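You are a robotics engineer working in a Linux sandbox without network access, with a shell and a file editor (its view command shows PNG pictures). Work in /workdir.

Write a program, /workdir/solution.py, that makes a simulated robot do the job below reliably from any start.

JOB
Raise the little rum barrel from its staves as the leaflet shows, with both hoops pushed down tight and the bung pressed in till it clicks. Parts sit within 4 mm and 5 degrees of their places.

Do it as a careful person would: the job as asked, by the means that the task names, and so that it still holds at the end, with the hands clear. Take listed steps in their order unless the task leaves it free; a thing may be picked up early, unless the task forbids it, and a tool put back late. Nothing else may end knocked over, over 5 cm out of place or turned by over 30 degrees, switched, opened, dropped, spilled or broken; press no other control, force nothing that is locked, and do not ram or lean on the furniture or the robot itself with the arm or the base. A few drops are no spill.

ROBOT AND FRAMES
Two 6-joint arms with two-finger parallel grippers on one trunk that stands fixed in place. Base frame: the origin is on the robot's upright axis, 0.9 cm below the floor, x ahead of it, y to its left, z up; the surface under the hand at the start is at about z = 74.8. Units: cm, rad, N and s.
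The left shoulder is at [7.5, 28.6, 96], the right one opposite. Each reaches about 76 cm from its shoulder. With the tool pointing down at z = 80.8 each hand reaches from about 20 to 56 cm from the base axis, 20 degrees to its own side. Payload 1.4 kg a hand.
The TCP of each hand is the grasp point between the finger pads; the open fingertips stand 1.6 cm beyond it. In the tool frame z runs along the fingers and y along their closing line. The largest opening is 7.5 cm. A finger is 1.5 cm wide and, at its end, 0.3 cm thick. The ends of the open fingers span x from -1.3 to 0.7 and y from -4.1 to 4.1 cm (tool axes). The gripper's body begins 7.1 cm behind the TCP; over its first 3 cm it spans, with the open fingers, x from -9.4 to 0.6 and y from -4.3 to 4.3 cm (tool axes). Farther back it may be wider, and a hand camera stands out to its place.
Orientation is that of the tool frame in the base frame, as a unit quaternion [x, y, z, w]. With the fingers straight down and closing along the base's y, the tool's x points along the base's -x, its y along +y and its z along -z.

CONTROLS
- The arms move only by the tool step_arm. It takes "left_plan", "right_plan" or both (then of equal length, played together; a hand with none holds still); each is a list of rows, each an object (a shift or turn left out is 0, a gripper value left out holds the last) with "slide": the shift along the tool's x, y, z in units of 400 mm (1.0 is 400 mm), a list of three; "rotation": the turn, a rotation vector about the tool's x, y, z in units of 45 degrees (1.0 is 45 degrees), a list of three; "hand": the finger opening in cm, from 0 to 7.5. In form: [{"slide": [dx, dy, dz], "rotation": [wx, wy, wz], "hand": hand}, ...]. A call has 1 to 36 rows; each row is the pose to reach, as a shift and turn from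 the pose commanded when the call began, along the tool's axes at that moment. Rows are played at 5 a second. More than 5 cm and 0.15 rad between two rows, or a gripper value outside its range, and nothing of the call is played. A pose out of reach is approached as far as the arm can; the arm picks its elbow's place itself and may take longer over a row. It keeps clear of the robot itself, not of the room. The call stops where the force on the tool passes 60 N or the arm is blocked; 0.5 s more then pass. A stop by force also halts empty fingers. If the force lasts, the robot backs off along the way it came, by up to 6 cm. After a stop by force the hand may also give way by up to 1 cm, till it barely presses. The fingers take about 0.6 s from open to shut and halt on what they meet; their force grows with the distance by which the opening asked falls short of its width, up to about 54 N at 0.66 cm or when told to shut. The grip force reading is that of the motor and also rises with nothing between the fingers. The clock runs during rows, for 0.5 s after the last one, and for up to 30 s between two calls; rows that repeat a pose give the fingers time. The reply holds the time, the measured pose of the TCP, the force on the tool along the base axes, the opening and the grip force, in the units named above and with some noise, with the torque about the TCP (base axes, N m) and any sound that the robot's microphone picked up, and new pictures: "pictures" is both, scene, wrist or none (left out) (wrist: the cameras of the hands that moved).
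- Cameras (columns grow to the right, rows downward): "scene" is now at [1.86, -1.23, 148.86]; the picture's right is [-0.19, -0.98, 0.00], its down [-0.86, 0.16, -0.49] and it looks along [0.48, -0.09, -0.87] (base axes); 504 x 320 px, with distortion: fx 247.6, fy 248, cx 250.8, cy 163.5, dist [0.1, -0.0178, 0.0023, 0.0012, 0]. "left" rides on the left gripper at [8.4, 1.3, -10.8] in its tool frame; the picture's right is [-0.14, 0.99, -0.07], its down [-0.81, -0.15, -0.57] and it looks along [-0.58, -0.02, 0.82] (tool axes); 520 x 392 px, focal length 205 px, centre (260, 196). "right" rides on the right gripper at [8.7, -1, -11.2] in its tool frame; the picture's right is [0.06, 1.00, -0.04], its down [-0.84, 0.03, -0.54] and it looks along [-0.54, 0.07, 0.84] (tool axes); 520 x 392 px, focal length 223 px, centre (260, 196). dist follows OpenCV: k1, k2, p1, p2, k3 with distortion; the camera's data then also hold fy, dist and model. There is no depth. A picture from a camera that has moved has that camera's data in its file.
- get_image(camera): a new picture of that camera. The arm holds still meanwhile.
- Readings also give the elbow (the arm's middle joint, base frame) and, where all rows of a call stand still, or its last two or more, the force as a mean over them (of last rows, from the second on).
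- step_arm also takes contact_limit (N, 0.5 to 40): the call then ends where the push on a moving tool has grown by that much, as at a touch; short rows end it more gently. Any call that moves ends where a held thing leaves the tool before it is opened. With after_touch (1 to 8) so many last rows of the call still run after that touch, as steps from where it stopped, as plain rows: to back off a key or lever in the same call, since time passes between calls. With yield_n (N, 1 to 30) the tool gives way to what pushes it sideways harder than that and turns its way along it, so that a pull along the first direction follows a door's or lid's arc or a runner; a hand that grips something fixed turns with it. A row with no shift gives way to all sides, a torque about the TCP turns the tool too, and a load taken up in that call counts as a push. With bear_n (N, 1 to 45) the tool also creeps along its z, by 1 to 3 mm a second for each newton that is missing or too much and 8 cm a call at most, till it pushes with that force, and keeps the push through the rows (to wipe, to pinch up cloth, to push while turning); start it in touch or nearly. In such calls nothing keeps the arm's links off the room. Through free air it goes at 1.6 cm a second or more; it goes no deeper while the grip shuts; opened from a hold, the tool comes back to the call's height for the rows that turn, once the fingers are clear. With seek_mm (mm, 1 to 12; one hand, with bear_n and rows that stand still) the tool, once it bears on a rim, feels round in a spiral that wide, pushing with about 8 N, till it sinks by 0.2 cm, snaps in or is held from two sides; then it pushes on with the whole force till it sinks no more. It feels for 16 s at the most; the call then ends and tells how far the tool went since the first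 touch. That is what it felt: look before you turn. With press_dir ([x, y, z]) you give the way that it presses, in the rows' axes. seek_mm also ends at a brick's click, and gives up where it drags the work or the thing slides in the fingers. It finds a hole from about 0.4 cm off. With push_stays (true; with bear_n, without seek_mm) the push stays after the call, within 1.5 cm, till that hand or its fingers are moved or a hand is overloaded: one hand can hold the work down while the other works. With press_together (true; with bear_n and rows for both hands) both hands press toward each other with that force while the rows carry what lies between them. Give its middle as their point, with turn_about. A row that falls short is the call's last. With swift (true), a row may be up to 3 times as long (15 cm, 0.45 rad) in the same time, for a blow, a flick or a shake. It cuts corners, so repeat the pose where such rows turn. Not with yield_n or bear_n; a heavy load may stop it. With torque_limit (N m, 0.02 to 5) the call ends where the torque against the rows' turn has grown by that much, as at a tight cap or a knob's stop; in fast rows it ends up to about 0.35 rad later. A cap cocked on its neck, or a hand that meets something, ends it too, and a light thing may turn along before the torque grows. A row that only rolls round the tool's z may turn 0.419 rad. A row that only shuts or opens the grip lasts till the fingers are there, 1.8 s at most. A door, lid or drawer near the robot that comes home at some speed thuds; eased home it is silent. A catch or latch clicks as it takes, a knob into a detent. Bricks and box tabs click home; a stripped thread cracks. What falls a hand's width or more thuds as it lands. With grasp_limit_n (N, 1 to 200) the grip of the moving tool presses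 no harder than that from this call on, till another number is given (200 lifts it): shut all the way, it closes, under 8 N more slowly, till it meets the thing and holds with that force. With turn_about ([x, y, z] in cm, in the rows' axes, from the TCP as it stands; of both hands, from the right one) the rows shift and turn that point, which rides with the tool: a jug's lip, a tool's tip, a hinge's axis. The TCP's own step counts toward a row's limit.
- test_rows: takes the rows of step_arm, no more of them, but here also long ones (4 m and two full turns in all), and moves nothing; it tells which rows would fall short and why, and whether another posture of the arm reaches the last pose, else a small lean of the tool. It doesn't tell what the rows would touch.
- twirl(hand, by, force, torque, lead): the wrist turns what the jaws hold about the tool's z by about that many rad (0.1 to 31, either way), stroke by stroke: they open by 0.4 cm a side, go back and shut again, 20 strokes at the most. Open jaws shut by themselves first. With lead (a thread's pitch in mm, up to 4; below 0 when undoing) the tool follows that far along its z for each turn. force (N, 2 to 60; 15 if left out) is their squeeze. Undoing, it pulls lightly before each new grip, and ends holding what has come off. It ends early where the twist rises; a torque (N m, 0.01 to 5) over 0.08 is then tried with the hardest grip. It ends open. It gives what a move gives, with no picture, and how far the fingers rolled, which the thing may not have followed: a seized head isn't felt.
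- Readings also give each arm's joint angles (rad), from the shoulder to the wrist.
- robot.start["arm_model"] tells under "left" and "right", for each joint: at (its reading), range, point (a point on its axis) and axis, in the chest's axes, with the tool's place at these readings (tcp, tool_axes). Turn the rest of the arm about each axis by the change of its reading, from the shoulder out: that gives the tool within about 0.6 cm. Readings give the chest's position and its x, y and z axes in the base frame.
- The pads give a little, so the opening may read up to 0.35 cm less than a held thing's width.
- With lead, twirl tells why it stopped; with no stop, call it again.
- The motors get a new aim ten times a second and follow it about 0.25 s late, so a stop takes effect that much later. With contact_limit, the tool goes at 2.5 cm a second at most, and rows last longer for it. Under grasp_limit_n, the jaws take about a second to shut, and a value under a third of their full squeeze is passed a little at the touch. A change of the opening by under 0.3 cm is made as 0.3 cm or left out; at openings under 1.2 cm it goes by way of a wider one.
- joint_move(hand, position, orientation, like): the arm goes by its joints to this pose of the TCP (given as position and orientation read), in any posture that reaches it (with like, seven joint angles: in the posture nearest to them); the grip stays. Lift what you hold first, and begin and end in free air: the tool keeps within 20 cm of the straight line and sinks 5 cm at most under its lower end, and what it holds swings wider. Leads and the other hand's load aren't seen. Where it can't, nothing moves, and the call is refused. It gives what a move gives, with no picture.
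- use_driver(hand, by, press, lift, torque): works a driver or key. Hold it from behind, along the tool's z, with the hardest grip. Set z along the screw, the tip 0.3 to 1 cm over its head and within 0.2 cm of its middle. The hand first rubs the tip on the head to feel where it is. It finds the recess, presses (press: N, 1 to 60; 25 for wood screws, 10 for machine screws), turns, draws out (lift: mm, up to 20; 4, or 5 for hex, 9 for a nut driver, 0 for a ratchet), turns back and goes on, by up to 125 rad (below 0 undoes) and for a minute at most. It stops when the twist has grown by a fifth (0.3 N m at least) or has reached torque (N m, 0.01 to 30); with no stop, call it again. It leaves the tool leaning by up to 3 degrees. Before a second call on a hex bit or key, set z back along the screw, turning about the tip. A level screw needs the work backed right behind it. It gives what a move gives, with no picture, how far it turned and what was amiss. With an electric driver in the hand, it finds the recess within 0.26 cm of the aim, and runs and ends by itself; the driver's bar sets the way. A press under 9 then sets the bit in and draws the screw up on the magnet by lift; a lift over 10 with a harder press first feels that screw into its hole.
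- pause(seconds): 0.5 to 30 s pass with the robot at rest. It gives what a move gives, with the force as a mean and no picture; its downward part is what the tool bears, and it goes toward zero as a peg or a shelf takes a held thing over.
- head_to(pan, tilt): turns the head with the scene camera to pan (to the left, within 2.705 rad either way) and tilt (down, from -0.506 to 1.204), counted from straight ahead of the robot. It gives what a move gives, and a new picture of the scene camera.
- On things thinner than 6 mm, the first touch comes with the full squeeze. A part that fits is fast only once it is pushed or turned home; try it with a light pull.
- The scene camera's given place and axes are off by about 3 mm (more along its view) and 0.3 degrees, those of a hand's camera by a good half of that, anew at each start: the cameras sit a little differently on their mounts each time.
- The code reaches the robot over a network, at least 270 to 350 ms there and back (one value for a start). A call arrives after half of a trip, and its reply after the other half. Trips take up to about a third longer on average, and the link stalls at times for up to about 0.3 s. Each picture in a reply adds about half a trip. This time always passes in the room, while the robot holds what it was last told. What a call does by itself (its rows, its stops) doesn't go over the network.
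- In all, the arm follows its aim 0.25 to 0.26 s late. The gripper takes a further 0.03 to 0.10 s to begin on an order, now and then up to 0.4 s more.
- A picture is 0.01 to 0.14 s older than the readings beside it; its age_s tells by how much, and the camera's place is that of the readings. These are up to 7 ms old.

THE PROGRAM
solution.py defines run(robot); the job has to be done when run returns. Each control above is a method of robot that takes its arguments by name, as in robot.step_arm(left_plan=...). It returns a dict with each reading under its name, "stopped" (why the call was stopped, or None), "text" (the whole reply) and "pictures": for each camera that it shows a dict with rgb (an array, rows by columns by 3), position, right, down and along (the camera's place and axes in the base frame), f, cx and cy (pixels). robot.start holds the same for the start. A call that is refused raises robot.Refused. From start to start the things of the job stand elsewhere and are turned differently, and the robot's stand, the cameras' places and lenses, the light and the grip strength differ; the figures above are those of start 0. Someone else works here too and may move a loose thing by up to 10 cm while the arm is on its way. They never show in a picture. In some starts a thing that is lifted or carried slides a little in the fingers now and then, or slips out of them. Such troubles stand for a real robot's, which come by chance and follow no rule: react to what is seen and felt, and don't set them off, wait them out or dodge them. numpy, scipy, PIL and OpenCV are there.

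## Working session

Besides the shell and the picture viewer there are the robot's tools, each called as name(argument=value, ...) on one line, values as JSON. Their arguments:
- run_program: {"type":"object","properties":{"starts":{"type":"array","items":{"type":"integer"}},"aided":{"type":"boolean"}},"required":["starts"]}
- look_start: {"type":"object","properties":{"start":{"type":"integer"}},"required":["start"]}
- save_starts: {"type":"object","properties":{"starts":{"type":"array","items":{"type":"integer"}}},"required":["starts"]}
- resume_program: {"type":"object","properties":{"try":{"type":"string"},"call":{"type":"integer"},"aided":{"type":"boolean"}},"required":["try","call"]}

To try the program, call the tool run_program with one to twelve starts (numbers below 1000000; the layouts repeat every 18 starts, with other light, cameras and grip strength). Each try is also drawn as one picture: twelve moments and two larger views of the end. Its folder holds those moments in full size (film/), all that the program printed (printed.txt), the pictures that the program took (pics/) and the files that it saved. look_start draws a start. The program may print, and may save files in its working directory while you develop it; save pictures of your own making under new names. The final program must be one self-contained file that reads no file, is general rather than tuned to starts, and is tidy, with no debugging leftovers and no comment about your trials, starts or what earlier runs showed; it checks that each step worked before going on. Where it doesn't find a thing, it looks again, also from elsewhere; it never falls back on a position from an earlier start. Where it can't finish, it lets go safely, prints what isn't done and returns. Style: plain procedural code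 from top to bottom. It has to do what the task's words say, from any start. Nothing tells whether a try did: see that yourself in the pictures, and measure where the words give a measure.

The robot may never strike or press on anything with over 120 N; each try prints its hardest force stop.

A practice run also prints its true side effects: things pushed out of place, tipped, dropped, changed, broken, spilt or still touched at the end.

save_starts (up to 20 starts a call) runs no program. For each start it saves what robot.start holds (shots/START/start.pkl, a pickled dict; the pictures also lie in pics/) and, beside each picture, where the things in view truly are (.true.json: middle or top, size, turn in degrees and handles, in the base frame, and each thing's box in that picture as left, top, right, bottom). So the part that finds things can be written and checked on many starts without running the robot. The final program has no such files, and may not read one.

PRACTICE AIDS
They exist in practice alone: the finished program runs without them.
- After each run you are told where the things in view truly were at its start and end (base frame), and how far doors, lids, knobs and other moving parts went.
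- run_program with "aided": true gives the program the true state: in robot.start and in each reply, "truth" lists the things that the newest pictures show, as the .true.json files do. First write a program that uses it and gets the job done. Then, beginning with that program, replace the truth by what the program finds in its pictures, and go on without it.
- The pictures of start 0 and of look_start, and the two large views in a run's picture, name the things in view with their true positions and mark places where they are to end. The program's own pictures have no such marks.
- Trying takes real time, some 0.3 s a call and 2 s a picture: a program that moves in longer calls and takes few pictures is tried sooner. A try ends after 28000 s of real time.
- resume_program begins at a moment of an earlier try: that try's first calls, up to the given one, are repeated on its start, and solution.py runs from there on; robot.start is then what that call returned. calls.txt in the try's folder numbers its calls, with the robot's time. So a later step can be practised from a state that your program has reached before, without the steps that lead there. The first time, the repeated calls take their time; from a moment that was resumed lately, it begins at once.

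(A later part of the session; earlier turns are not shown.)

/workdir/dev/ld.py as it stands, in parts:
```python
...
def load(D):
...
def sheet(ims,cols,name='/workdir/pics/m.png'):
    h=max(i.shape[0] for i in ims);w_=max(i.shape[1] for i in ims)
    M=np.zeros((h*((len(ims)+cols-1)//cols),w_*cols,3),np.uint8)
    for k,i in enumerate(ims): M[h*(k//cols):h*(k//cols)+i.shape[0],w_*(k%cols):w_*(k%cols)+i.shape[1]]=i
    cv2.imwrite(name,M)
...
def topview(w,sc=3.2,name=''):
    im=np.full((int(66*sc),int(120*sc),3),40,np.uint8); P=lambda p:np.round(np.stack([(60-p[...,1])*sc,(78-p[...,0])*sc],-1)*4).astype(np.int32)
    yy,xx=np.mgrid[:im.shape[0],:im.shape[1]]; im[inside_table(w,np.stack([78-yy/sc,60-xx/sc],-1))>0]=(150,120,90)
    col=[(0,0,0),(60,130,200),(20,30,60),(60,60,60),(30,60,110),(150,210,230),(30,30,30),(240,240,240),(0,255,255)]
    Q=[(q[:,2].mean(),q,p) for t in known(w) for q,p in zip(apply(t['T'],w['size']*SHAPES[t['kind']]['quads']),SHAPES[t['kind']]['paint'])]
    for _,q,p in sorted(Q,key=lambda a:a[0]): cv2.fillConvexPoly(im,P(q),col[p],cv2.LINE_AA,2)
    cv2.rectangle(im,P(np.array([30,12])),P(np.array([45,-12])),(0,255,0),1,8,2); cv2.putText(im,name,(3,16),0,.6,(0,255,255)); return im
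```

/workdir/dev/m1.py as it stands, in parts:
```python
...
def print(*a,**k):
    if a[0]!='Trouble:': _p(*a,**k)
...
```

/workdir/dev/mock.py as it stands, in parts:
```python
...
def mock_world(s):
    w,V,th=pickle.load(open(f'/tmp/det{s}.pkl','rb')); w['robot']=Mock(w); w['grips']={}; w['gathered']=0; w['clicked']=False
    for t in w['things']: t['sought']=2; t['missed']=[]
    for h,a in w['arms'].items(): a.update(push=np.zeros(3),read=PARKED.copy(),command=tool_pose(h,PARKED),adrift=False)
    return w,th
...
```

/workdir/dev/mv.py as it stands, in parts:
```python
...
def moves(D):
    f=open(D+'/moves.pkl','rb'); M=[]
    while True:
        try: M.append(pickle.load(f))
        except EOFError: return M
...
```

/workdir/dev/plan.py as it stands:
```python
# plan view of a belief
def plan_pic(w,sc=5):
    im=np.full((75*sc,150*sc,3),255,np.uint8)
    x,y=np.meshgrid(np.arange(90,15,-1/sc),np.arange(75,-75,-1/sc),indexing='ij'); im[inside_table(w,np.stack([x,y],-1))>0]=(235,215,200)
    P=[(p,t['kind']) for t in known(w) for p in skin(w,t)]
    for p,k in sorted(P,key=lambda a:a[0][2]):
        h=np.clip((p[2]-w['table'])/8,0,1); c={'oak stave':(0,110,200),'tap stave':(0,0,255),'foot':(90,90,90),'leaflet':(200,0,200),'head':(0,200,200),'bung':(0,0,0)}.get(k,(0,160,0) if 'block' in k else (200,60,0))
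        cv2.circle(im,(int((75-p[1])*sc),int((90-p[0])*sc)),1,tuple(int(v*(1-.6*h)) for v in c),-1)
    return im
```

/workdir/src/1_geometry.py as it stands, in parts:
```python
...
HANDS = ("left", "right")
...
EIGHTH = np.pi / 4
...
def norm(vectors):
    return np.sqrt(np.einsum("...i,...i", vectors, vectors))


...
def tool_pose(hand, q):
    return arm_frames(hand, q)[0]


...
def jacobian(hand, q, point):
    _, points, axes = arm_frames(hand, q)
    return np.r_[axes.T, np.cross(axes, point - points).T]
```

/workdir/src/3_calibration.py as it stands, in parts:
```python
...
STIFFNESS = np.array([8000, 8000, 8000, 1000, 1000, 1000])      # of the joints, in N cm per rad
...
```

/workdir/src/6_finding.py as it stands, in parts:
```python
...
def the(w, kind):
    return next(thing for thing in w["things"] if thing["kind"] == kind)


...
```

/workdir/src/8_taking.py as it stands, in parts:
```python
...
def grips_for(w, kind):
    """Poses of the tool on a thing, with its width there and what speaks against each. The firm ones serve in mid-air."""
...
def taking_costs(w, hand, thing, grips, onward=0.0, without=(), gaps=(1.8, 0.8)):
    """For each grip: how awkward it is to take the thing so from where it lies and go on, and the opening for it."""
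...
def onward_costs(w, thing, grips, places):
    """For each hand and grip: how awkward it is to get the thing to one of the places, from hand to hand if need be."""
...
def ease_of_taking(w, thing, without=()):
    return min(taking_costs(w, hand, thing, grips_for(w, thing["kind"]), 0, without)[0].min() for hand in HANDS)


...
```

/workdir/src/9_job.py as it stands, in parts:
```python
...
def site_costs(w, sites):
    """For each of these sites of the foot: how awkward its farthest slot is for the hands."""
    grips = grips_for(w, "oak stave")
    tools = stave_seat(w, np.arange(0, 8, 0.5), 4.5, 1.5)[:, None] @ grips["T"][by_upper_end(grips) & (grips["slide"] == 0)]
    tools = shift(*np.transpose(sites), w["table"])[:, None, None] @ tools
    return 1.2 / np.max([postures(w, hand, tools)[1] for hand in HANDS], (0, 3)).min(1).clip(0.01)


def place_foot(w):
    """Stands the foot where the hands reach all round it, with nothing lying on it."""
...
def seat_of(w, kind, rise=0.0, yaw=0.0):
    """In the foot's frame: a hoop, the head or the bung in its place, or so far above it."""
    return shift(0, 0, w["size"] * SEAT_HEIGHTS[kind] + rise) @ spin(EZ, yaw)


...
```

```bash
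cd /workdir && awk '$1>=1260 && $1<=1290' runs/039_start29/log.txt | cut -c1-200; cat src/1_geometry.py | sed -n 60,151p
```

```text
1260   inspect 2 0.82 0.88 [ 0.03 -0.02  0.01 -0.08  0.31  0.14]
1260     look lr tap  62/84 foot 88/227 oak  75/53 oak  72/113 head 90/140
1260 SNAP pressed real 2089 s, clock 2309, cpu 128, size 0.993
1260   off seat wide hoop 0.02 [-0.13 -0.08] [0.66 0.56] 0.87
1260 SNAP step head real 2089 s, clock 2309, cpu 128, size 0.993
1261      . l [ 34.89  41.47 104.95] op 6.96 F [ 1  0 -1] e [ 59   7  62 -99   8 102]
1262      . l [ 32.39  43.17 106.3 ] op 6.96 F [ 1 -1 -1] e [-7 -6  9  1  8 -5]
1264      . r [ 32.57 -42.84 106.44] op 0.00 F [4 0 2] e [ -2 -10   8  -1  -3  -3]
1265   off seat head -16.38 [14.5   0.19] [-0.37  0.18] 0.90
1265 placing [1.62 1.21]
1265 shove head [32.29 -5.   74.33] to [36.25  1.95 74.33] right 3.77 False
1266      . r [23.49 -7.51 83.34] op 0.00 F [-4 -2  1] e [ -96  -94   96   67 -397  -73]
1267      . r [28.83 -7.37 80.71] op 0.00 F [ 0 -1  0] e [-2  4 -7 -8 -2 -4]
1269     look r head 89/90 foot 88/63 stav 92/31 bung 88/50
1270      . r [28.75 -9.02 77.95] op 0.00 F [ 0 -1  2] e [ 0 -3 10 -5 -1 -3]
1271     look r head 89/85 foot 91/38 stav 89/21 bung 88/50
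1271   steer right miss 0.28 [ 0.11 -0.2   0.16] [ 0.09  0.19 -0.23]
1272      . r [29.1  -9.71 76.14] op 0.00 F [-1  1  0] e [-1  6 -4  6 -3 -1]
1273     look r head 83/81 foot 90/33 bung 87/51 bung 94/57
1273   steer right miss 0.15 [ 0.07 -0.09  0.09] [ 0.42  0.36 -0.22]
1274      . r [32.84 -2.88 76.78] op 0.00 F [-4 -7  4] e [-2 -3 -7 48 -2  8]
1275      . r [32.79 -2.99 81.54] op 0.00 F [ 0  0 -2] e [-2  0 10 -9  2 -2]
1276      . r [ 37.82 -28.89 101.13] op 0.00 F [2 2 1] e [384 197 -17   6  -7 596]
1277      . r [ 32.54 -42.88 106.02] op 0.00 F [ 1  1 -2] e [ 2 -1 13 -2  8  2]
1279      . l [ 35.91  28.81 103.58] op 0.00 F [1 4 1] e [ 1  1 -3  1  5 -4]
1282      . l [28.59 38.13 98.84] op 0.00 F [-3 -1 -3] e [ 5  0 10 -3  3  5]
1285      . l [ 49.82   6.08 102.41] op 0.00 F [-6  5 -5] e [ -1  17 -29  19  -1   5]
1288      . l [46.93 36.96 99.76] op 0.00 F [ 6 -1  2] e [-3 -2 12  1  1 -3]
    return np.r_[Rotation.from_matrix(A[:3, :3] @ B[:3, :3].T).as_rotvec(), A[:3, 3] - B[:3, 3]]


def nudged(T, change):
    return pose(cv2.Rodrigues(np.array(change[:3], float))[0] @ T[:3, :3], T[:3, 3] + change[3:])


def norm(vectors):
    return np.sqrt(np.einsum("...i,...i", vectors, vectors))


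def unit(vectors):
    return vectors / np.maximum(norm(vectors), 1e-9)[..., None]


def dot(a, b):
    return np.einsum("...i,...i", a, b)


def grid(*values):
    return [axis.ravel() for axis in np.meshgrid(*values, indexing="ij")]


# ---------------------------------------------------------------- the arms' kinematics

JOINT_LOW = np.array([-1.3, -1.0, 0.45, -1.536, 0.2, -2.059])
JOINT_HIGH = np.array([1.9, 2.059, 2.8, 1.536, 2.94, 2.059])
UPPER_ARM, FOREARM, ELBOW_BEND, WRIST_LINK = 26.4, 25.224, 0.2402, 7.4
TCP_FROM_WRIST = np.array([4.4, 0.0, 16.63])


def arm_root(hand):
    return np.array([6.0, -30.0 * SIDE[hand], 96.0])


def arm_frames(hand, q):
    """For joint angles (..., 6): the tool's pose, a point on each joint's axis, and these axes."""
    side = SIDE[hand]
    q = np.moveaxis(np.asarray(q, float), -1, 0)[..., None]
    out = np.cos(q[0]) * EX + side * np.sin(q[0]) * EY
    across = np.cos(q[0]) * EY - side * np.sin(q[0]) * EX

    def along(angle):
        return np.sin(angle) * out + np.cos(angle) * EZ

    root = arm_root(hand) + 0 * out
    shoulder = root + 2 * out
    elbow = shoulder + UPPER_ARM * along(q[1])
    knuckle = elbow + FOREARM * along(q[1] + q[2] - ELBOW_BEND)
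    link, hinge = along(q[1] + q[2] + q[3]), along(q[1] + q[2] + q[3] + np.pi / 2)
    wrist = knuckle + WRIST_LINK * link
    z = np.sin(q[4]) * link + side * np.cos(q[4]) * across
    level = np.sin(q[4]) * across - side * np.cos(q[4]) * link
    x = np.cos(q[5]) * hinge + side * np.sin(q[5]) * level
    y = np.cos(q[5]) * level - side * np.sin(q[5]) * hinge
    turn = np.stack([x, y, z], -1)
    return (pose(turn, wrist + turn @ TCP_FROM_WRIST), np.stack([root, shoulder, elbow, knuckle, wrist, wrist], -2),
            np.stack([side * EZ + 0 * out, across, across, across, side * hinge, side * z], -2))


def tool_pose(hand, q):
    return arm_frames(hand, q)[0]


def joints_for(hand, T):
    """Joint angles for tool poses. A pose out of reach gets angles outside the joints' ranges."""
    side = SIDE[hand]
    wrist = T[..., :3, 3] - T[..., :3, :3] @ TCP_FROM_WRIST - arm_root(hand)
    out = unit(wrist * [1, 1, 0])
    across = np.cross(EZ, out)
    x, z = T[..., :3, 0], T[..., :3, 2]
    pitch = np.arctan2(dot(z, out), z[..., 2]) % (2 * np.pi)
    far = dot(wrist, out) - 2 - WRIST_LINK * np.sin(pitch)
    high = wrist[..., 2] - WRIST_LINK * np.cos(pitch)
    stretch = (far ** 2 + high ** 2 - UPPER_ARM ** 2 - FOREARM ** 2) / (2 * UPPER_ARM * FOREARM)
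    bend = np.arccos(np.clip(stretch, -1, 1))
    lift = np.arctan2(far, high) - np.arctan2(FOREARM * np.sin(bend), UPPER_ARM + FOREARM * np.cos(bend))
    hinge = np.cos(pitch)[..., None] * out - np.sin(pitch)[..., None] * EZ
    return np.stack([side * np.arctan2(out[..., 1], out[..., 0]), lift, bend + ELBOW_BEND,
                     pitch - lift - bend - ELBOW_BEND, np.arccos(np.clip(side * dot(z, across), -1, 1)),
                     side * np.arctan2(dot(x, np.cross(z, hinge)), dot(x, hinge))], -1)


def joint_room(q):
    """How far the joints are from their stops. The last of the elbow's way counts less, as it adds little reach."""
    elbow = q[..., 2] - JOINT_LOW[2]
    return np.minimum(np.minimum(q - JOINT_LOW, JOINT_HIGH - q).min(-1), elbow * (0.25 + 0.6 * abs(elbow)))


def jacobian(hand, q, point):
    _, points, axes = arm_frames(hand, q)
    return np.r_[axes.T, np.cross(axes, point - points).T]
```

```bash
cd /workdir && grep -h "out of reach, app" runs/03[5-9]*/log.txt | sed 's/.*out of reach, approached as far as the arm can://' | cut -c1-260 | head -30; python3 -c "
import pickle
s,_=pickle.load(open('runs/039_start29/start.pkl','rb'))
for j in s['arm_model']['right']['joints'] if isinstance(s['arm_model']['right'],dict) and 'joints' in s['arm_model']['right'] else []: print(j['range'])
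"
```

```text
 row 4 (row 4: the arm would meet the robot's body; short by 0.0 cm and 0.0 rad)
 row 12 (row 12: joint 4 at its end (1 is at the shoulder); short by 1.0 cm and 0.035 rad)
 row 4 (row 4: the arm can't take that pose from this posture; short by 2.2 cm and 0.035 rad)
 row 5 (row 5: the arm can't take that pose from this posture; short by 2.1 cm and 0.035 rad)
 row 6 (row 6: the arm can't take that pose from this posture; short by 1.1 cm and 0.017 rad)
 row 7 (row 7: the arm can't take that pose from this posture; short by 2.0 cm and 0.035 rad)
 row 9 (row 9: the arm can't take that pose from this posture; short by 2.0 cm and 0.035 rad)
 row 8 (row 8: the arm would meet the robot's body; short by 0.0 cm and 0.0 rad)
 row 26 (row 26: joint 4 at its end (1 is at the shoulder); short by 1.0 cm and 0.035 rad)
 row 26 (row 26: joint 4 at its end (1 is at the shoulder); short by 0.9 cm and 0.035 rad)
 row 31 (row 31: joint 4 at its end (1 is at the shoulder); short by 1.8 cm and 0.052 rad)
```

```bash
cd /workdir && cat dev/ld.py; cat > /tmp/a.py <<'E'
exec(open('/workdir/dev/ld.py').read()); exec(open('/workdir/dev/plan.py').read())
w=pickle.load(open('/workdir/runs/039_start29/snap1260.pkl','rb')); w['grips']={}
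w0=pickle.load(open('/workdir/runs/039_start29/snap225.pkl','rb')); w0['grips']={}
cv2.imwrite('/workdir/pics/m.png',np.vstack([plan_pic(w0)[80:],plan_pic(w)[80:]]))
h=the(w,'head'); print(h['T'].round(2), w['table'])
print('ease',ease_of_taking(w,h), ease_of_taking(w0,the(w0,'head')))
g=grips_for(w,'head'); places=the(w,'foot')['T']@seat_of(w,'head',0,np.arange(8)*EIGHTH)
on=onward_costs(w,h,g,places)
for hand in HANDS:
    c,_=taking_costs(w,hand,h,g,0); c2,_=taking_costs(w,hand,h,g,on[hand]); print(hand,np.isfinite(c).sum(),c.min(),np.isfinite(on[hand]).sum(),c2.min())
    k=np.argsort(c)[:5]; print([( (h['T']@g['T'][i])[:3,2].round(2), c[i].round(1), on[hand][i].round(1)) for i in k])
E
python3 /tmp/a.py
```

```text
import glob,pickle,sys,time,types
for _f in sorted(glob.glob('/workdir/src/*.py'))+['/workdir/dev/hooks.py']: exec(compile(open(_f).read(),_f,'exec'))
np.set_printoptions(precision=2,suppress=True,linewidth=170)
def load(D):
    st,log=pickle.load(open(f'/workdir/runs/{D}/log.pkl','rb'))
    w=new_world(types.SimpleNamespace(start=st)); views=[]; th={}
    for l in log:
        note_readings(w,l['r'])
        if l['r'].get('pictures'):
            views.append(new_view(w,l['h'],l['r']['pictures'][l['h']]))
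            for t in l['r']['truth']: th[t['name'],tuple(t['centre'])]=t
    return w,views,list(th.values())
SS=[0,1,2,5,8,9,11,12,13,14,16,17]
def overlay(w,view,things,sc=3,crop=None,reach=2):
    im=cv2.resize(view['rgb'][...,::-1],None,fx=sc,fy=sc,interpolation=cv2.INTER_CUBIC); F=faces_in_view(w,view,things)
    for t in things:
        m=edge_matches(w,view,F,t,reach)
        if m:
            ok=(m['quality']*(abs(m['offset'])<1)).max(1)>.15
            for p,o in zip(m['spots'],ok): cv2.circle(im,tuple(np.round(((p+.5)*sc-.5)*4).astype(int)),4,(0,255,0) if o else (255,0,255),-1,cv2.LINE_8,2)
    if crop is not None:
        c=pixels(view,apply(inverse(view['T']),crop[0]))*sc; im=cv2.getRectSubPix(im,crop[1],tuple(np.round(c)+.5))
    return im
def sheet(ims,cols,name='/workdir/pics/m.png'):
    h=max(i.shape[0] for i in ims);w_=max(i.shape[1] for i in ims)
    M=np.zeros((h*((len(ims)+cols-1)//cols),w_*cols,3),np.uint8)
    for k,i in enumerate(ims): M[h*(k//cols):h*(k//cols)+i.shape[0],w_*(k%cols):w_*(k%cols)+i.shape[1]]=i
    cv2.imwrite(name,M)
KIND={'barrel foot':'foot','barrel head':'head','barrel bung':'bung'}
def from_truth(w,t):
    k=KIND.get(t['name'],t['name']); c=np.array(t['centre']); y=np.radians(t['yaw']); s=w['size']
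    if k=='leaflet': return []
    if k.endswith('stave'):
        return [dict(kind=k,T=shift(*c)@spin(EZ,y+np.pi/2+f)@spin(EY,np.pi/2)@spin(EZ,r)@shift(0.6*s-(1.75*s if k[0]=='t' else 0))) for f in (0,np.pi) for r in ([0] if k[0]=='o' else [np.pi])]
    if k in ('foot','head','bung','wide hoop','small hoop'): c[2]=t['foot_top_z'][0]
    return [dict(kind=k,T=shift(*c)@spin(EZ,y))]
def topview(w,sc=3.2,name=''):
    im=np.full((int(66*sc),int(120*sc),3),40,np.uint8); P=lambda p:np.round(np.stack([(60-p[...,1])*sc,(78-p[...,0])*sc],-1)*4).astype(np.int32)
    yy,xx=np.mgrid[:im.shape[0],:im.shape[1]]; im[inside_table(w,np.stack([78-yy/sc,60-xx/sc],-1))>0]=(150,120,90)
    col=[(0,0,0),(60,130,200),(20,30,60),(60,60,60),(30,60,110),(150,210,230),(30,30,30),(240,240,240),(0,255,255)]
    Q=[(q[:,2].mean(),q,p) for t in known(w) for q,p in zip(apply(t['T'],w['size']*SHAPES[t['kind']]['quads']),SHAPES[t['kind']]['paint'])]
    for _,q,p in sorted(Q,key=lambda a:a[0]): cv2.fillConvexPoly(im,P(q),col[p],cv2.LINE_AA,2)
    cv2.rectangle(im,P(np.array([30,12])),P(np.array([45,-12])),(0,255,0),1,8,2); cv2.putText(im,name,(3,16),0,.6,(0,255,255)); return im
[[ 0.96  0.27  0.   32.29]
 [-0.27  0.96 -0.   -5.  ]
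 [-0.    0.    1.   74.33]
 [ 0.    0.    0.    1.  ]] 74.20745505546306
ease 1.6408120569964098 1.5020808379184003
0 placing [1.62 1.21]
left 2 4.50318784150407 112 inf
[(array([-0.14, -0.5 , -0.85]), np.float64(4.5), np.float64(inf)), (array([-0.14, -0.5 , -0.85]), np.float64(4.5), np.float64(inf)), (array([-0.34, -0.02, -0.94]), np.float64(inf), np.float64(inf)), (array([-0.1 , -0.17, -0.98]), np.float64(inf), np.float64(inf)), (array([ 0.14, -0.3 , -0.94]), np.float64(inf), np.float64(inf))]
right 18 1.6408120569964098 464 inf
[(array([ 0.27, -0.07, -0.96]), np.float64(1.6), np.float64(inf)), (array([ 0.27, -0.07, -0.96]), np.float64(1.6), np.float64(inf)), (array([ 0.28, -0.  , -0.96]), np.float64(1.8), np.float64(inf)), (array([ 0.28, -0.  , -0.96]), np.float64(1.8), np.float64(inf)), (array([-0.,  0., -1.]), np.float64(1.9), np.float64(inf))]
```

View /workdir/pics/m.png

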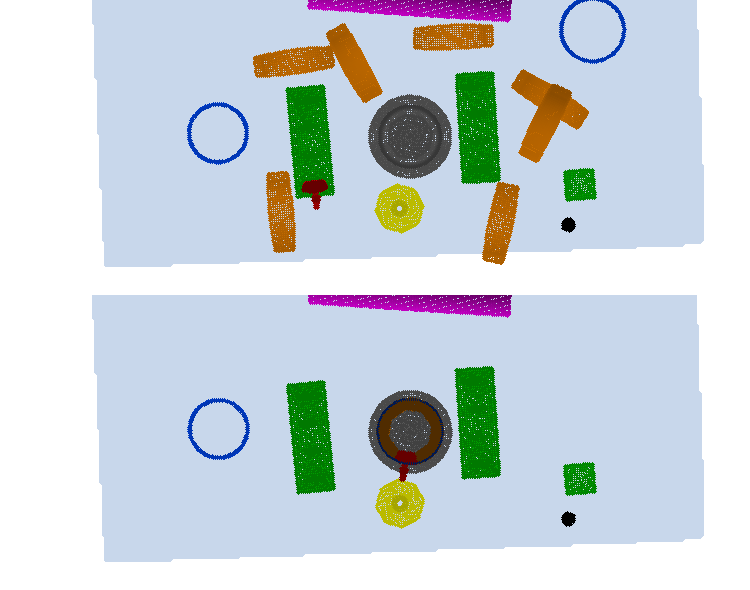

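```bash
cd /workdir && awk '$1>=490 && $1<=500' runs/039_start29/log.txt | cut -c1-160; echo; grep -n "TROUBLE" runs/039_start24/log.txt | cut -c1-200; awk '$1>=1120 && $1<=1137' runs/039_start24/log.txt | cut -c1-160
```

```text
490      . l [ 32.52  42.72 106.33] op 5.94 F [4 1 3] e [  2 -14  16  -6   1   2]
491 placing [ inf 0.71]
491 take oak stave [ 49.75 -34.12  75.29] right costs [13.1 13.2 14.3  inf 12.8  inf  inf 11.1] grip [-0.44  0.04  3.55] [ 0.98 -0.2   0.  ] 6.80
492      . r [ 52.06 -34.71  81.41] op 6.81 F [-1  0  1] e [-2 -2  0  2 -1  1]
494     look r oak  84/91 stav 93/44 oak  96/55 oak  31/52 wide 81/97
495      . r [ 52.43 -35.27  78.44] op 6.81 F [4 0 0] e [ 1 -5  9 -8 -3 -6]
496     look r oak  92/90 stav 92/29 oak  95/49 oak  18/38 wide 77/54
496   steer right miss 0.14 [ 0.08 -0.01  0.11] [-0.14  0.2  -0.43]
497      . r [ 52.74 -35.59  77.49] op 6.81 F [-5  1  3] e [  1 -17  -9  24  -3  -1]
498     look r oak  24/87 oak  17/48 wide 78/41 oak  9/33
498   steer right miss 0.98 [-0.23  0.   -0.95] [-0.02  0.02 -0.15]
499      . r [ 52.86 -35.55  77.41] op 6.81 F [4 1 5] e [  2 -14 -11  19  -2   1]
500     look r oak  22/87 oak  20/48 wide 81/42 oak  11/33
500   steer right miss 0.96 [-0.32  0.04 -0.91] [-0.02 -0.2  -0.11]
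500 TROUBLE the right hand stayed 1.0 cm off its aim 8 ['attempt', 'raise_stave', 'bring', 'fetch', 'pick_up', 'take', 'approach', 'steer']
500 SNAP step stave 4 real 787 s, clock 979, cpu 71, size 0.994

515:483 TROUBLE the oak stave is not where it was thought to be 8 ['attempt', 'raise_stave', 'bring', 'fetch', 'pick_up', 'take', 'approach', 'confirm']
664:658 TROUBLE the left hand missed its grip on the oak stave 7 ['attempt', 'raise_stave', 'bring', 'fetch', 'pick_up', 'take', 'close_on']
989:954 TROUBLE the oak stave is not where it was thought to be 8 ['attempt', 'raise_stave', 'bring', 'fetch', 'pick_up', 'take', 'approach', 'confirm']
1200:1178 TROUBLE the left hand stayed 0.8 cm off its aim 3 ['attempt', 'fit_hoop', 'steer']
1230:1207 TROUBLE the left hand stayed 0.7 cm off its aim 3 ['attempt', 'fit_hoop', 'steer']
1624:1557 TROUBLE the small hoop is not where it was thought to be 5 ['attempt', 'fit_hoop', 'press', 'find_on_barrel', 'confirm']
2004:1898 TROUBLE the small hoop would not go down 2 ['attempt', 'fit_hoop']
2373:2217 TROUBLE the small hoop would not go down 2 ['attempt', 'fit_hoop']
2736:2506 TROUBLE the small hoop would not go down 2 ['attempt', 'fit_hoop']
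3131:2850 TROUBLE the small hoop would not go down 2 ['attempt', 'fit_hoop']
1120     look lr *oak  74/101 wide 70/196 stav 96/135 foot 84/235 oak  78/60
1120   steer right miss 0.33 [ 0.07  0.14 -0.27] [ 0.49  0.09 -0.32]
1121      . r [42.58  4.89 95.05] op 1.52 F [5 4 1] e [ 0  6 -2  2  1  2]
1123     look lr *oak  81/94 wide 74/195 stav 96/135 foot 85/234 oak  76/58
1123   steer right miss 0.27 [ 0.01  0.1  -0.24] [ 0.34 -0.08 -0.12]
1124      . r [42.7   4.69 93.75] op 1.52 F [4 3 0] e [-1  2 -7  8  0 -3]
1126     look lr *oak  81/82 wide 72/191 stav 96/138 foot 85/237 oak  82/43
1126   steer right miss 0.08 [-0.04  0.03  0.05] [-0.01  0.19  0.41]
1127      . r [42.88  4.5  92.9 ] op 1.52 F [1 3 1] e [-1  0 -7  8 -1  0]
1129     look lr *oak  70/83 wide 73/188 stav 97/139 foot 86/242 oak  51/40
1129   steer right miss 0.13 [0.03 0.02 0.12] [-0.01 -0.34 -0.16]
1130      . r [42.94  4.29 92.01] op 1.52 F [1 2 2] e [ 0 -6  1  3 -1 -4]
1132     look lr *oak  73/67 wide 74/187 stav 97/142 foot 85/246 oak  54/35
1132   steer right miss 0.28 [0.02 0.01 0.28] [-0.13 -0.15  0.21]
1133      . r [42.95  4.32 92.01] op 2.32 F [-2 -1  1] e [ 0 -6  2  2 -1 -4]
1134      . r [41.75  2.82 94.69] op 2.32 F [ 3  3 -1] e [ 1  3  4 -3  2 -4]
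1136     look lr stav 97/158 foot 85/282 oak  71/111 oak  68/47 tap  71/125
1136 seated 7 [-0.23  0.81  1.02  0.26 -0.02  0.  ] 0.71
1136 SNAP step wide hoop real 1764 s, clock 1918, cpu 123, size 1.022
1137      . l [ 32.69  42.83 106.37] op 3.35 F [ 0 -1 -2] e [ 3  0 -1  3  3 -2]
```

```bash
cd /workdir && cat dev/all.sh; cat dev/m1.py; grep -n "WEIGHTS =" src/*.py; grep -n "^HOOPS\|^STAVE_\|^GROOVE\|^BAND\|^FINGERTIP" -A1 src/*.py | cut -c1-220
```

```text
cd /workdir; python3 $1 $2 0 1 2 3 4 5 6 7 8 > /tmp/a.txt 2>&1 & python3 $1 $2 9 10 11 12 13 14 15 16 17 >/tmp/b.txt 2>&1; wait; cat /tmp/a.txt /tmp/b.txt
exec(open('/workdir/dev/mock.py').read())
VERB=sys.argv[1]=='v'; _s2=say; OUT=[]
def say(*a):
    if a[0] in('shove','set down'): OUT.append(a[0][:3]+':'+a[1][:4]+('%d,%d'%tuple(a[2][:2])))
    if a[0]=='pass': OUT.append('p')
    if a[0]=='TROUBLE': OUT.append('[%s %s]'%(a[1],'/'.join(a[3][2:])))
    if a[0]=='SNAP' and a[1].startswith('step'): OUT.append('|'+(a[1][-1] if 'stave' in a[1] else a[1][5:9]))
    _s2(*a)
_p=print
def print(*a,**k):
    if a[0]!='Trouble:': _p(*a,**k)
for s in map(int,sys.argv[2:]):
    w,th=mock_world(s); t=time.time(); OUT.clear()
    MOST_TROUBLES=3; build(w); OUT.append([x[0] for x in steps_left(w)][:1])
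    print(s,'%.0fs'%(time.time()-t),w['robot'].calls,*OUT,flush=True)
src/2_shapes.py:119:WEIGHTS = {"oak stave": 0.5, "tap stave": 0.6, "foot": 4.5, "wide hoop": 0.7, "small hoop": 0.55, "head": 0.4, "bung": 0.1}      # N
src/2_shapes.py:76:STAVE_SECTIONS = np.array([[-7.86, 4.31, 5.5], [-6.67, 4.31, 5.77], [-5.2, 4.75, 6.05], [-3.5, 5.07, 6.31],
src/2_shapes.py-77-                           [-1.8, 5.23, 6.49], [0, 5.27, 6.58], [1.4, 5.21, 6.58], [2.76, 5.08, 6.5], [2.76, 5.08, 6.37],
--
src/2_shapes.py:79:STAVE_RADIUS, STAVE_END, STAVE_LEDGE, STAVE_STEP = 6.0, 7.86, 6.28, 2.76
src/2_shapes.py-80-TAP_POINTS = np.array([[1.2, 0, -3.2], [2.05, 0, -3.3], [2.05, 0, -2.5], [2.05, 0, -1.6], [3.0, 0, -3.25], [3.6, 0, -3.9]])
src/2_shapes.py:81:GROOVE_HEIGHT, BAND_HEIGHT = 2.15, 4.92
src/2_shapes.py-82-BLOCK_SLOTS = (-8.25, -2.75, 2.75, 8.25)
src/2_shapes.py:83:HOOPS = {"wide hoop": (6.55, 6.27, 1.76), "small hoop": (6.07, 5.69, 1.48)}   # lower radius, upper radius, height
src/2_shapes.py-84-
--
src/2_shapes.py:123:FINGERTIP = 1.6
src/2_shapes.py-124-
```

```bash
cd /workdir && awk '$1>=1150 && $1<=1250' runs/039_start24/log.txt | grep -v "look" | cut -c1-130; sed -n 76,79p src/2_shapes.py
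```

```text
1150   steer left miss 0.22 [ 0.01 -0.2   0.07] [ 0.37 -0.03 -0.05]
1151      . l [40.72 30.67 77.21] op 0.23 F [0 0 0] e [ 0  3 -7 12 -2 -2]
1152      . l [40.59 30.67 82.95] op 0.23 F [ 0  0 -3] e [-2  5  4 -2  1 -9]
1153   inspect 8 0.80 0.81 [ 0.   -0.01  0.07 -0.12  0.   -0.07]
1153   study
1153 SNAP held real 1788 s, clock 1953, cpu 125, size 1.022
1154      . l [ 48.29   9.23 103.8 ] op 0.23 F [-2  2 -5] e [-124 -193  126  -93 -150  135]
1155      . l [47.7   6.58 97.95] op 0.23 F [-3  4 -3] e [ 0 12  3 13  7 -2]
1157      . r [ 45.45 -11.09  98.36] op 2.32 F [ 2 -2  2] e [-1 -3  4 -1  4  3]
1160   study
1160 SNAP over real 1807 s, clock 1973, cpu 126, size 1.022
1161      . l [47.64  6.26 95.74] op 0.23 F [ 4 -4 -1] e [-2 19 -1 12 -3 -2]
1163   steer left miss 1.07 [-0.18  0.29 -0.91] [ 1.36  0.13 -0.24]
1164      . l [47.75  6.43 96.  ] op 0.23 F [-4  3 -6] e [ 0 10  5  3  3 -1]
1166   steer left miss 0.78 [ 0.04  0.2  -0.65] [ 1.03 -0.35 -0.12]
1167      . l [47.75  6.39 96.03] op 0.23 F [ 1 -1 -2] e [ 2 11  2  4  3  0]
1169   steer left miss 0.78 [ 0.02  0.17 -0.66] [ 1.07 -0.35 -0.09]
1170      . l [47.53  6.48 95.31] op 0.23 F [ 0 -2 -2] e [ 1  8  1 14  1  0]
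1172   steer left miss 0.73 [-0.02  0.37 -0.53] [ 1.29 -0.19  0.1 ]
1173      . l [47.54  6.47 95.27] op 0.23 F [ 5 -4  0] e [ 1  9  2 12  1  0]
1175   steer left miss 0.81 [-0.05  0.35 -0.62] [ 1.26 -0.21 -0.14]
1176      . l [47.58  6.51 95.24] op 0.23 F [ 3 -2 -2] e [ 0 10  1 11 -2 -1]
1178   steer left miss 0.77 [ 0.01  0.32 -0.61] [ 1.34 -0.04  0.13]
1178 TROUBLE the left hand stayed 0.8 cm off its aim 3 ['attempt', 'fit_hoop', 'steer']
1178 SNAP step wide hoop real 1826 s, clock 1986, cpu 127, size 1.022
1179      . r [ 32.62 -42.78 106.42] op 2.32 F [ 2 -1  0] e [ 4 -3  1  1  4  5]
1181      . l [47.31  6.73 99.59] op 0.23 F [-5  4 -5] e [ 1  0 22 -2  1 -4]
1182      . l [ 32.5   42.89 106.04] op 0.23 F [2 0 1] e [-1  0 11  2  2 -8]
1183 placing [1.04 1.06]
1183 SNAP held real 1843 s, clock 2003, cpu 127, size 1.022
1184      . l [47.45  6.77 97.81] op 0.23 F [-3  3 -3] e [-1  4 15  8  3  0]
1186      . r [ 45.32 -10.98  98.28] op 2.32 F [-3  0  1] e [ -2   1  -1   9   5 -10]
1189   study
1189 SNAP over real 1857 s, clock 2018, cpu 128, size 1.022
1190      . l [47.52  6.59 95.84] op 0.23 F [ 5 -3  0] e [-2 15  3 12 -3 -4]
1192   steer left miss 1.11 [ 0.02  0.41 -0.92] [ 1.57  0.06 -0.07]
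1193      . l [47.61  6.7  95.9 ] op 0.23 F [-2  3 -5] e [-1 12  5  8  8  1]
1195   steer left miss 1.02 [ 0.2   0.34 -0.81] [ 1.47 -0.32  0.16]
1196      . l [47.57  6.47 96.03] op 0.23 F [ 3 -2 -1] e [-1 10  3  5 -5 -4]
1198   steer left miss 0.74 [ 0.01  0.23 -0.62] [ 1.17  0.07 -0.29]
1199      . l [47.46  6.68 95.29] op 0.23 F [ 0  1 -2] e [-1  7  7  9  4 -1]
1201   steer left miss 0.79 [ 0.11  0.36 -0.59] [ 1.16 -0.29  0.22]
1202      . l [47.45  6.53 95.33] op 0.23 F [-1  1 -4] e [-4  8  3  9 -3 -5]
1204   steer left miss 0.75 [-0.02  0.34 -0.57] [ 1.19 -0.04 -0.38]
1205      . l [47.46  6.6  95.29] op 0.23 F [ 1  0 -2] e [-2  9  3  7  3 -1]
1207   steer left miss 0.75 [ 0.09  0.29 -0.58] [ 1.17 -0.21 -0.1 ]
1207 TROUBLE the left hand stayed 0.7 cm off its aim 3 ['attempt', 'fit_hoop', 'steer']
1207 SNAP step wide hoop real 1877 s, clock 2031, cpu 129, size 1.022
1208      . r [ 32.68 -42.89 106.33] op 2.32 F [2 0 0] e [-3 -2  4 -4 -4  1]
1210      . l [47.22  6.84 99.62] op 0.23 F [-5  3 -5] e [-1  2 20  0 -1 -5]
1211      . l [ 32.48  42.82 106.12] op 0.23 F [ 0  0 -1] e [ 5  2  6  8  9 -6]
1213      . r [ 33.24 -27.02 100.79] op 0.00 F [ 3 -3  1] e [-1 -2 -1 -1  3 -4]
1216      . r [ 26.63 -38.25  98.65] op 0.00 F [-2  2 -2] e [1 4 1 2 1 6]
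1219      . r [ 53.31  -6.55 102.03] op 0.00 F [-4 -3 -3] e [-1 -8  9  5  0  1]
1222      . r [ 45.67 -39.09  99.11] op 0.00 F [6 1 1] e [ 1  2  3 -2 -3 -2]
1225      . r [ 45.7  -48.46 100.21] op 0.00 F [ 0  0 -2] e [ 2  1  8 -2  3  1]
1228      . r [ 33.42 -52.1  108.34] op 0.00 F [ 4 -2  4] e [ 1  0 -3  4 -2  0]
1231      . r [ 32.79 -42.83 106.17] op 0.00 F [-3  0 -3] e [ 3  4  4 -3  1  3]
1232   study
1232 stock foot:86 leaf:0 stav:91 stav:97 head:90 oak :62 oak :79 oak :89 oak :88 oak :73 oak :64 tap :74 oak :83 bung:93 wide:0 s
1232 placing [1.03 1.04]
1232 SNAP held real 1933 s, clock 2092, cpu 130, size 1.023
1233      . l [45.69  6.95 97.95] op 0.23 F [-3  3 -4] e [-1  2 14  4 -1 -5]
1235      . r [ 41.69  -6.47 102.22] op 0.00 F [2 1 2] e [ 0  3  3 -3  4  3]
1238   study
1238 SNAP over real 1947 s, clock 2106, cpu 130, size 1.023
1239      . l [45.71  6.82 96.23] op 0.23 F [ 5 -4 -1] e [ 0  2 10  7  3  1]
1241   steer left miss 0.78 [ 0.17  0.39 -0.55] [ 0.99 -0.6   0.19]
1242      . l [45.65  6.7  96.17] op 0.23 F [-2  2 -2] e [-4  4  8  7 -5 -8]
1244   steer left miss 0.82 [ 0.03  0.5  -0.54] [ 1.17 -0.26 -0.08]
1245      . l [45.68  6.79 96.19] op 0.23 F [-2  0 -4] e [ 1  1 13  7  5 -1]
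1247   steer left miss 0.77 [ 0.13  0.45 -0.51] [ 0.89 -0.54  0.11]
1248      . l [45.76  6.75 95.66] op 0.23 F [ 3 -2  0] e [-1  1  2 15 -6 -4]
1250   steer left miss 0.52 [ 0.12  0.42 -0.2 ] [ 0.93 -0.21 -0.07]
STAVE_SECTIONS = np.array([[-7.86, 4.31, 5.5], [-6.67, 4.31, 5.77], [-5.2, 4.75, 6.05], [-3.5, 5.07, 6.31],
                           [-1.8, 5.23, 6.49], [0, 5.27, 6.58], [1.4, 5.21, 6.58], [2.76, 5.08, 6.5], [2.76, 5.08, 6.37],
                           [4.6, 4.73, 6.16], [6.28, 4.21, 5.86], [6.28, 4.55, 5.86], [7.86, 4.55, 5.48]])
STAVE_RADIUS, STAVE_END, STAVE_LEDGE, STAVE_STEP = 6.0, 7.86, 6.28, 2.76
```

```bash
cd /workdir && cat dev/mock.py; cat > dev/f1.py <<'E'
exec(open('/workdir/dev/mock.py').read())
def say(*a):
    if a[0]=='site': OUT.append((a[1].round(0).tolist(),a[2]))
ims=[]
for s in map(int,sys.argv[1:]):
    w,th=mock_world(s); OUT=[]; here=the(w,'foot')['T'][:2,3].copy(); im=topview(w,2.4,str(s))
    try: place_foot(w)
    except Exception as e: OUT.append(repr(e))
    p=the(w,'foot')['T'][:2,3]
    print(s,here.round(0),site_costs(w,[here]).round(1),site_costs(w,[p]).round(1),OUT,flush=True)
    if norm(p-here)>1: cv2.circle(im,(int((60-p[1])*2.4),int((78-p[0])*2.4)),20,(0,0,255),1); ims.append(im)
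sheet(ims,4)
E
timeout 550 python3 dev/f1.py $(seq 0 17)
```

```text
exec(open('/workdir/dev/ld.py').read())
# kinematic stand-in: the arms go exactly where they are aimed, looks confirm everything
class Mock:
    class Refused(Exception): pass
    def __init__(s,w): s.w=w; s.rows=0; s.calls=0; s.width=0
    def reply(s,h,q,op=None):
        r=dict(stopped=None,text='',pictures={}); s.calls+=1
        for k,a in s.w['arms'].items():
            T=tool_pose(k,q if k==h else a['read']); r[k+'_position']=T[:3,3]; r[k+'_orientation']=Rotation.from_matrix(T[:3,:3]).as_quat()
            r[k+'_opening']=op if k==h and op is not None else a['opening']; r[k+'_wrist_force']=[0,0,0]
        return r
    def step_arm(s,left_plan=None,right_plan=None,**k):
        h='left' if left_plan else 'right'; rows=left_plan or right_plan; s.rows+=len(rows); op=rows[0].get('hand')
        return s.reply(h,s.w['arms'][h].get('aim',s.w['arms'][h]['read']),s.width if op==0 else op)
    def joint_move(s,hand,position,orientation): return s.reply(hand,joints_for(hand,pose(Rotation.from_quat(orientation).as_matrix(),position)))
def look(w,*hands,**k):
    w['robot'].pics=getattr(w['robot'],'pics',0)+len(hands)
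    for t in w['things']: t['shown'],t['support']=100,.9
    return []
_close=close_on
def close_on(w,hand,thing,grips,number):
    w['robot'].width=grips['width'][number]; _close(w,hand,thing,grips,number); w['robot'].width=0
def lose(thing): pass
def look_around(w): pass
def dev_reply(*a): pass
_say=say
def say(*a):
    if not a[0].startswith((' ','SNAP','seated')) and VERB: _say(*a)
VERB=True
def mock_world(s):
    w,V,th=pickle.load(open(f'/tmp/det{s}.pkl','rb')); w['robot']=Mock(w); w['grips']={}; w['gathered']=0; w['clicked']=False
    for t in w['things']: t['sought']=2; t['missed']=[]
    for h,a in w['arms'].items(): a.update(push=np.zeros(3),read=PARKED.copy(),command=tool_pose(h,PARKED),adrift=False)
    return w,th
def inspect(w,thing,*eyes): return look(w,*eyes)
sys.excepthook=lambda t,v,tb: print(t.__name__,v,[(f.name,f.lineno) for f in traceback.extract_tb(tb,99)][-4:])

def find_rivets(w): the(w,'foot')['seat']='foot'
def find_on_barrel(w,thing): thing['T']=the(w,'foot')['T']@seat_of(w,thing['kind'])
def bear(w,hand,push,*poses): glide(w,hand,*poses); return 'snap'
def study_staves(*a): return False
def push_down(w,hand,T,f): w['clicked']=True
0 [ 49. -12.] [4.6] [4.6] [([49.0, -12.0], [])]
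1 [48. -3.] [2.6] [2.6] [([48.0, -3.0], [])]
2 [52.  3.] [13.5] [1.7] [([37.0, 4.0], ['head', 'tap stave']), ([37.0, 4.0], ['head']), ([37.0, 4.0], []), ([37.0, 4.0], [])]
3 [45.  3.] [1.9] [1.9] [([45.0, 3.0], [])]
4 [44. 11.] [1.9] [1.9] [([44.0, 11.0], [])]
5 [44. -6.] [1.9] [1.9] [([44.0, -6.0], ['oak stave']), ([44.0, -6.0], ['oak stave']), ([44.0, -6.0], [])]
6 [56. -3.] [120.] [1.6] [([32.0, 1.0], ['head', 'tap stave']), ([32.0, 1.0], ['head']), ([32.0, 1.0], []), ([32.0, 1.0], [])]
7 [ 51. -14.] [8.7] [2.6] [([47.0, -11.0], []), ([47.0, -11.0], [])]
8 [48. 12.] [4.] [2.3] [([48.0, 4.0], []), ([48.0, 4.0], [])]
9 [55. 10.] [120.] [2.4] [([48.0, 10.0], []), ([48.0, 10.0], [])]
10 [ 50. -12.] [5.5] [2.] [([45.0, -10.0], []), ([45.0, -10.0], [])]
11 [47. -7.] [2.6] [2.6] [([47.0, -7.0], [])]
12 [51. -9.] [4.1] [1.8] [([38.0, 0.0], ['head', 'oak stave']), ([38.0, 0.0], ['oak stave']), ([38.0, 0.0], []), ([38.0, -0.0], [])]
13 [ 57. -16.] [120.] [1.6] [([37.0, 10.0], ['oak stave']), ([37.0, 10.0], []), ([37.0, 10.0], [])]
14 [59. -0.] [120.] [3.] [([47.0, -2.0], []), ([47.0, -2.0], [])]
15 [42. -2.] [1.9] [1.9] [([42.0, -2.0], [])]
16 [41.  0.] [1.8] [1.8] [([41.0, 0.0], [])]
17 [52. -8.] [10.1] [2.2] [([46.0, -2.0], []), ([46.0, -2.0], []), ([46.0, -2.0], [])]
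```

View /workdir/pics/m.png

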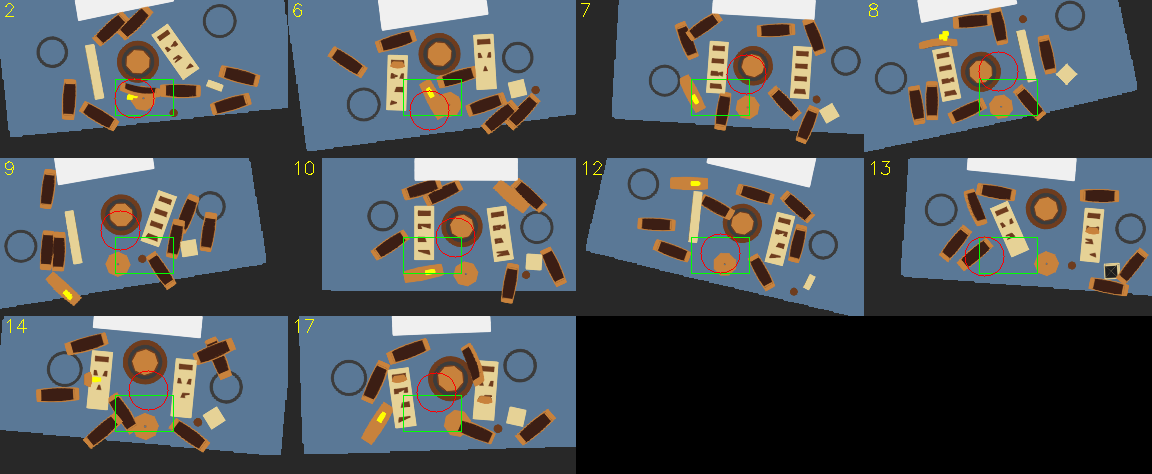

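```bash
cd /workdir && grep -n "STIFFNESS =\|^LAG\|MOST_MADE_UP =" src/*.py; cat > /tmp/a.py <<'E'
exec(open('/workdir/dev/ld.py').read())
for D in sorted(glob.glob('/workdir/runs/03[5-9]*')):
    M=[]
    try:
        f=open(D+'/moves.pkl','rb')
        while 1: M.append(pickle.load(f))
    except Exception: pass
    out={}
    for m in M:
        if m['aim'] is None: continue
        e=m['read']-m['aim']
        if abs(e).max()>0.035: continue
        q=m['read']; T=tool_pose(m['hand'],q)
        p=(T@m['grip'])[:3,3] if m['held'] else T[:3,3]
        J=jacobian(m['hand'],q,p)[5]; g=-J/STIFFNESS
        out.setdefault((m['held'] or 'none')[:5]+m['hand'][0],[]).append(((J@e)/(J@g), J@e))
    print(D[-11:],' '.join('%s:%.1fN/%.2f(%d)'%(k,*np.median(v,0),len(v)) for k,v in sorted(out.items()) if len(v)>3))
E
python3 /tmp/a.py
```

```text
src/3_calibration.py:5:LAG = np.array([4, 12, 9, 8, 8, 6]) / 1000        # how far friction keeps each joint short of its command
src/3_calibration.py:6:STIFFNESS = np.array([8000, 8000, 8000, 1000, 1000, 1000])      # of the joints, in N cm per rad
src/3_calibration.py:19:MOST_MADE_UP = 0.155      # as far as that takes no more than this of any joint
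035_start15 bungr:0.5N/-0.20(7)
036_start15 bungr:1.4N/-0.55(6)
037_start18 nonel:0.2N/-0.09(203) noner:0.1N/-0.07(429) oak sl:0.3N/-0.21(45) oak sr:0.3N/-0.13(75) tap sr:0.1N/-0.05(14) wide l:0.6N/-0.50(14)
037_start21 nonel:0.1N/-0.03(149) noner:0.2N/-0.07(134) oak sl:0.2N/-0.09(74) oak sr:0.2N/-0.12(41) tap sl:0.4N/-0.19(17) wide r:0.9N/-0.47(12)
037_start22 nonel:0.0N/-0.01(189) noner:0.1N/-0.04(152) oak sl:0.1N/-0.06(77) oak sr:0.3N/-0.13(19) tap sl:-0.1N/0.03(11)
037_start23 nonel:0.1N/-0.05(62) noner:-0.0N/0.02(43) tap sr:0.6N/-0.19(15)
037_start32 nonel:0.2N/-0.04(7) noner:0.5N/-0.12(7)
037_start34 footl:1.8N/-0.81(6) footr:1.8N/-0.63(5) nonel:0.1N/-0.03(76) noner:0.1N/-0.02(38) tap sl:-0.0N/-0.01(6) tap sr:0.3N/-0.13(10)
039_start19 footr:2.0N/-0.92(11) nonel:0.1N/-0.07(34) noner:0.1N/-0.02(36)
039_start24 footr:0.9N/-0.45(6) headr:0.3N/-0.13(12) nonel:0.1N/-0.07(435) noner:0.2N/-0.08(643) oak sl:0.1N/-0.09(55) oak sr:0.2N/-0.08(56) smallr:1.1N/-0.52(10) tap sl:0.1N/-0.01(5) tap sr:0.1N/-0.06(16) wide l:1.2N/-0.55(32)
039_start25 footr:0.6N/-0.30(4) nonel:0.1N/-0.05(97) noner:0.1N/-0.05(86) oak sl:0.1N/-0.06(10) oak sr:0.0N/-0.01(100) tap sr:0.3N/-0.08(14)
039_start26 footl:1.6N/-0.76(24) nonel:0.1N/-0.03(5) noner:0.3N/-0.09(12)
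039_start27 bungl:0.6N/-0.29(19) footl:0.5N/-0.24(4) headl:0.4N/-0.13(10) nonel:0.2N/-0.08(358) noner:0.1N/-0.04(184) oak sl:0.2N/-0.09(64) oak sr:0.2N/-0.16(56) smallr:0.1N/-0.04(8) tap sr:0.3N/-0.28(13) wide l:0.6N/-0.22(10)
039_start28 footr:-0.5N/0.18(8) nonel:0.0N/-0.01(254) noner:0.2N/-0.06(901) oak sl:0.3N/-0.13(34) oak sr:0.3N/-0.12(92) tap sr:0.4N/-0.15(16) wide r:0.3N/-0.12(8)
039_start29 nonel:0.1N/-0.04(218) noner:0.1N/-0.03(250) oak sl:0.1N/-0.06(39) oak sr:0.2N/-0.06(69) tap sr:0.3N/-0.11(14) wide r:0.2N/-0.11(10)
```

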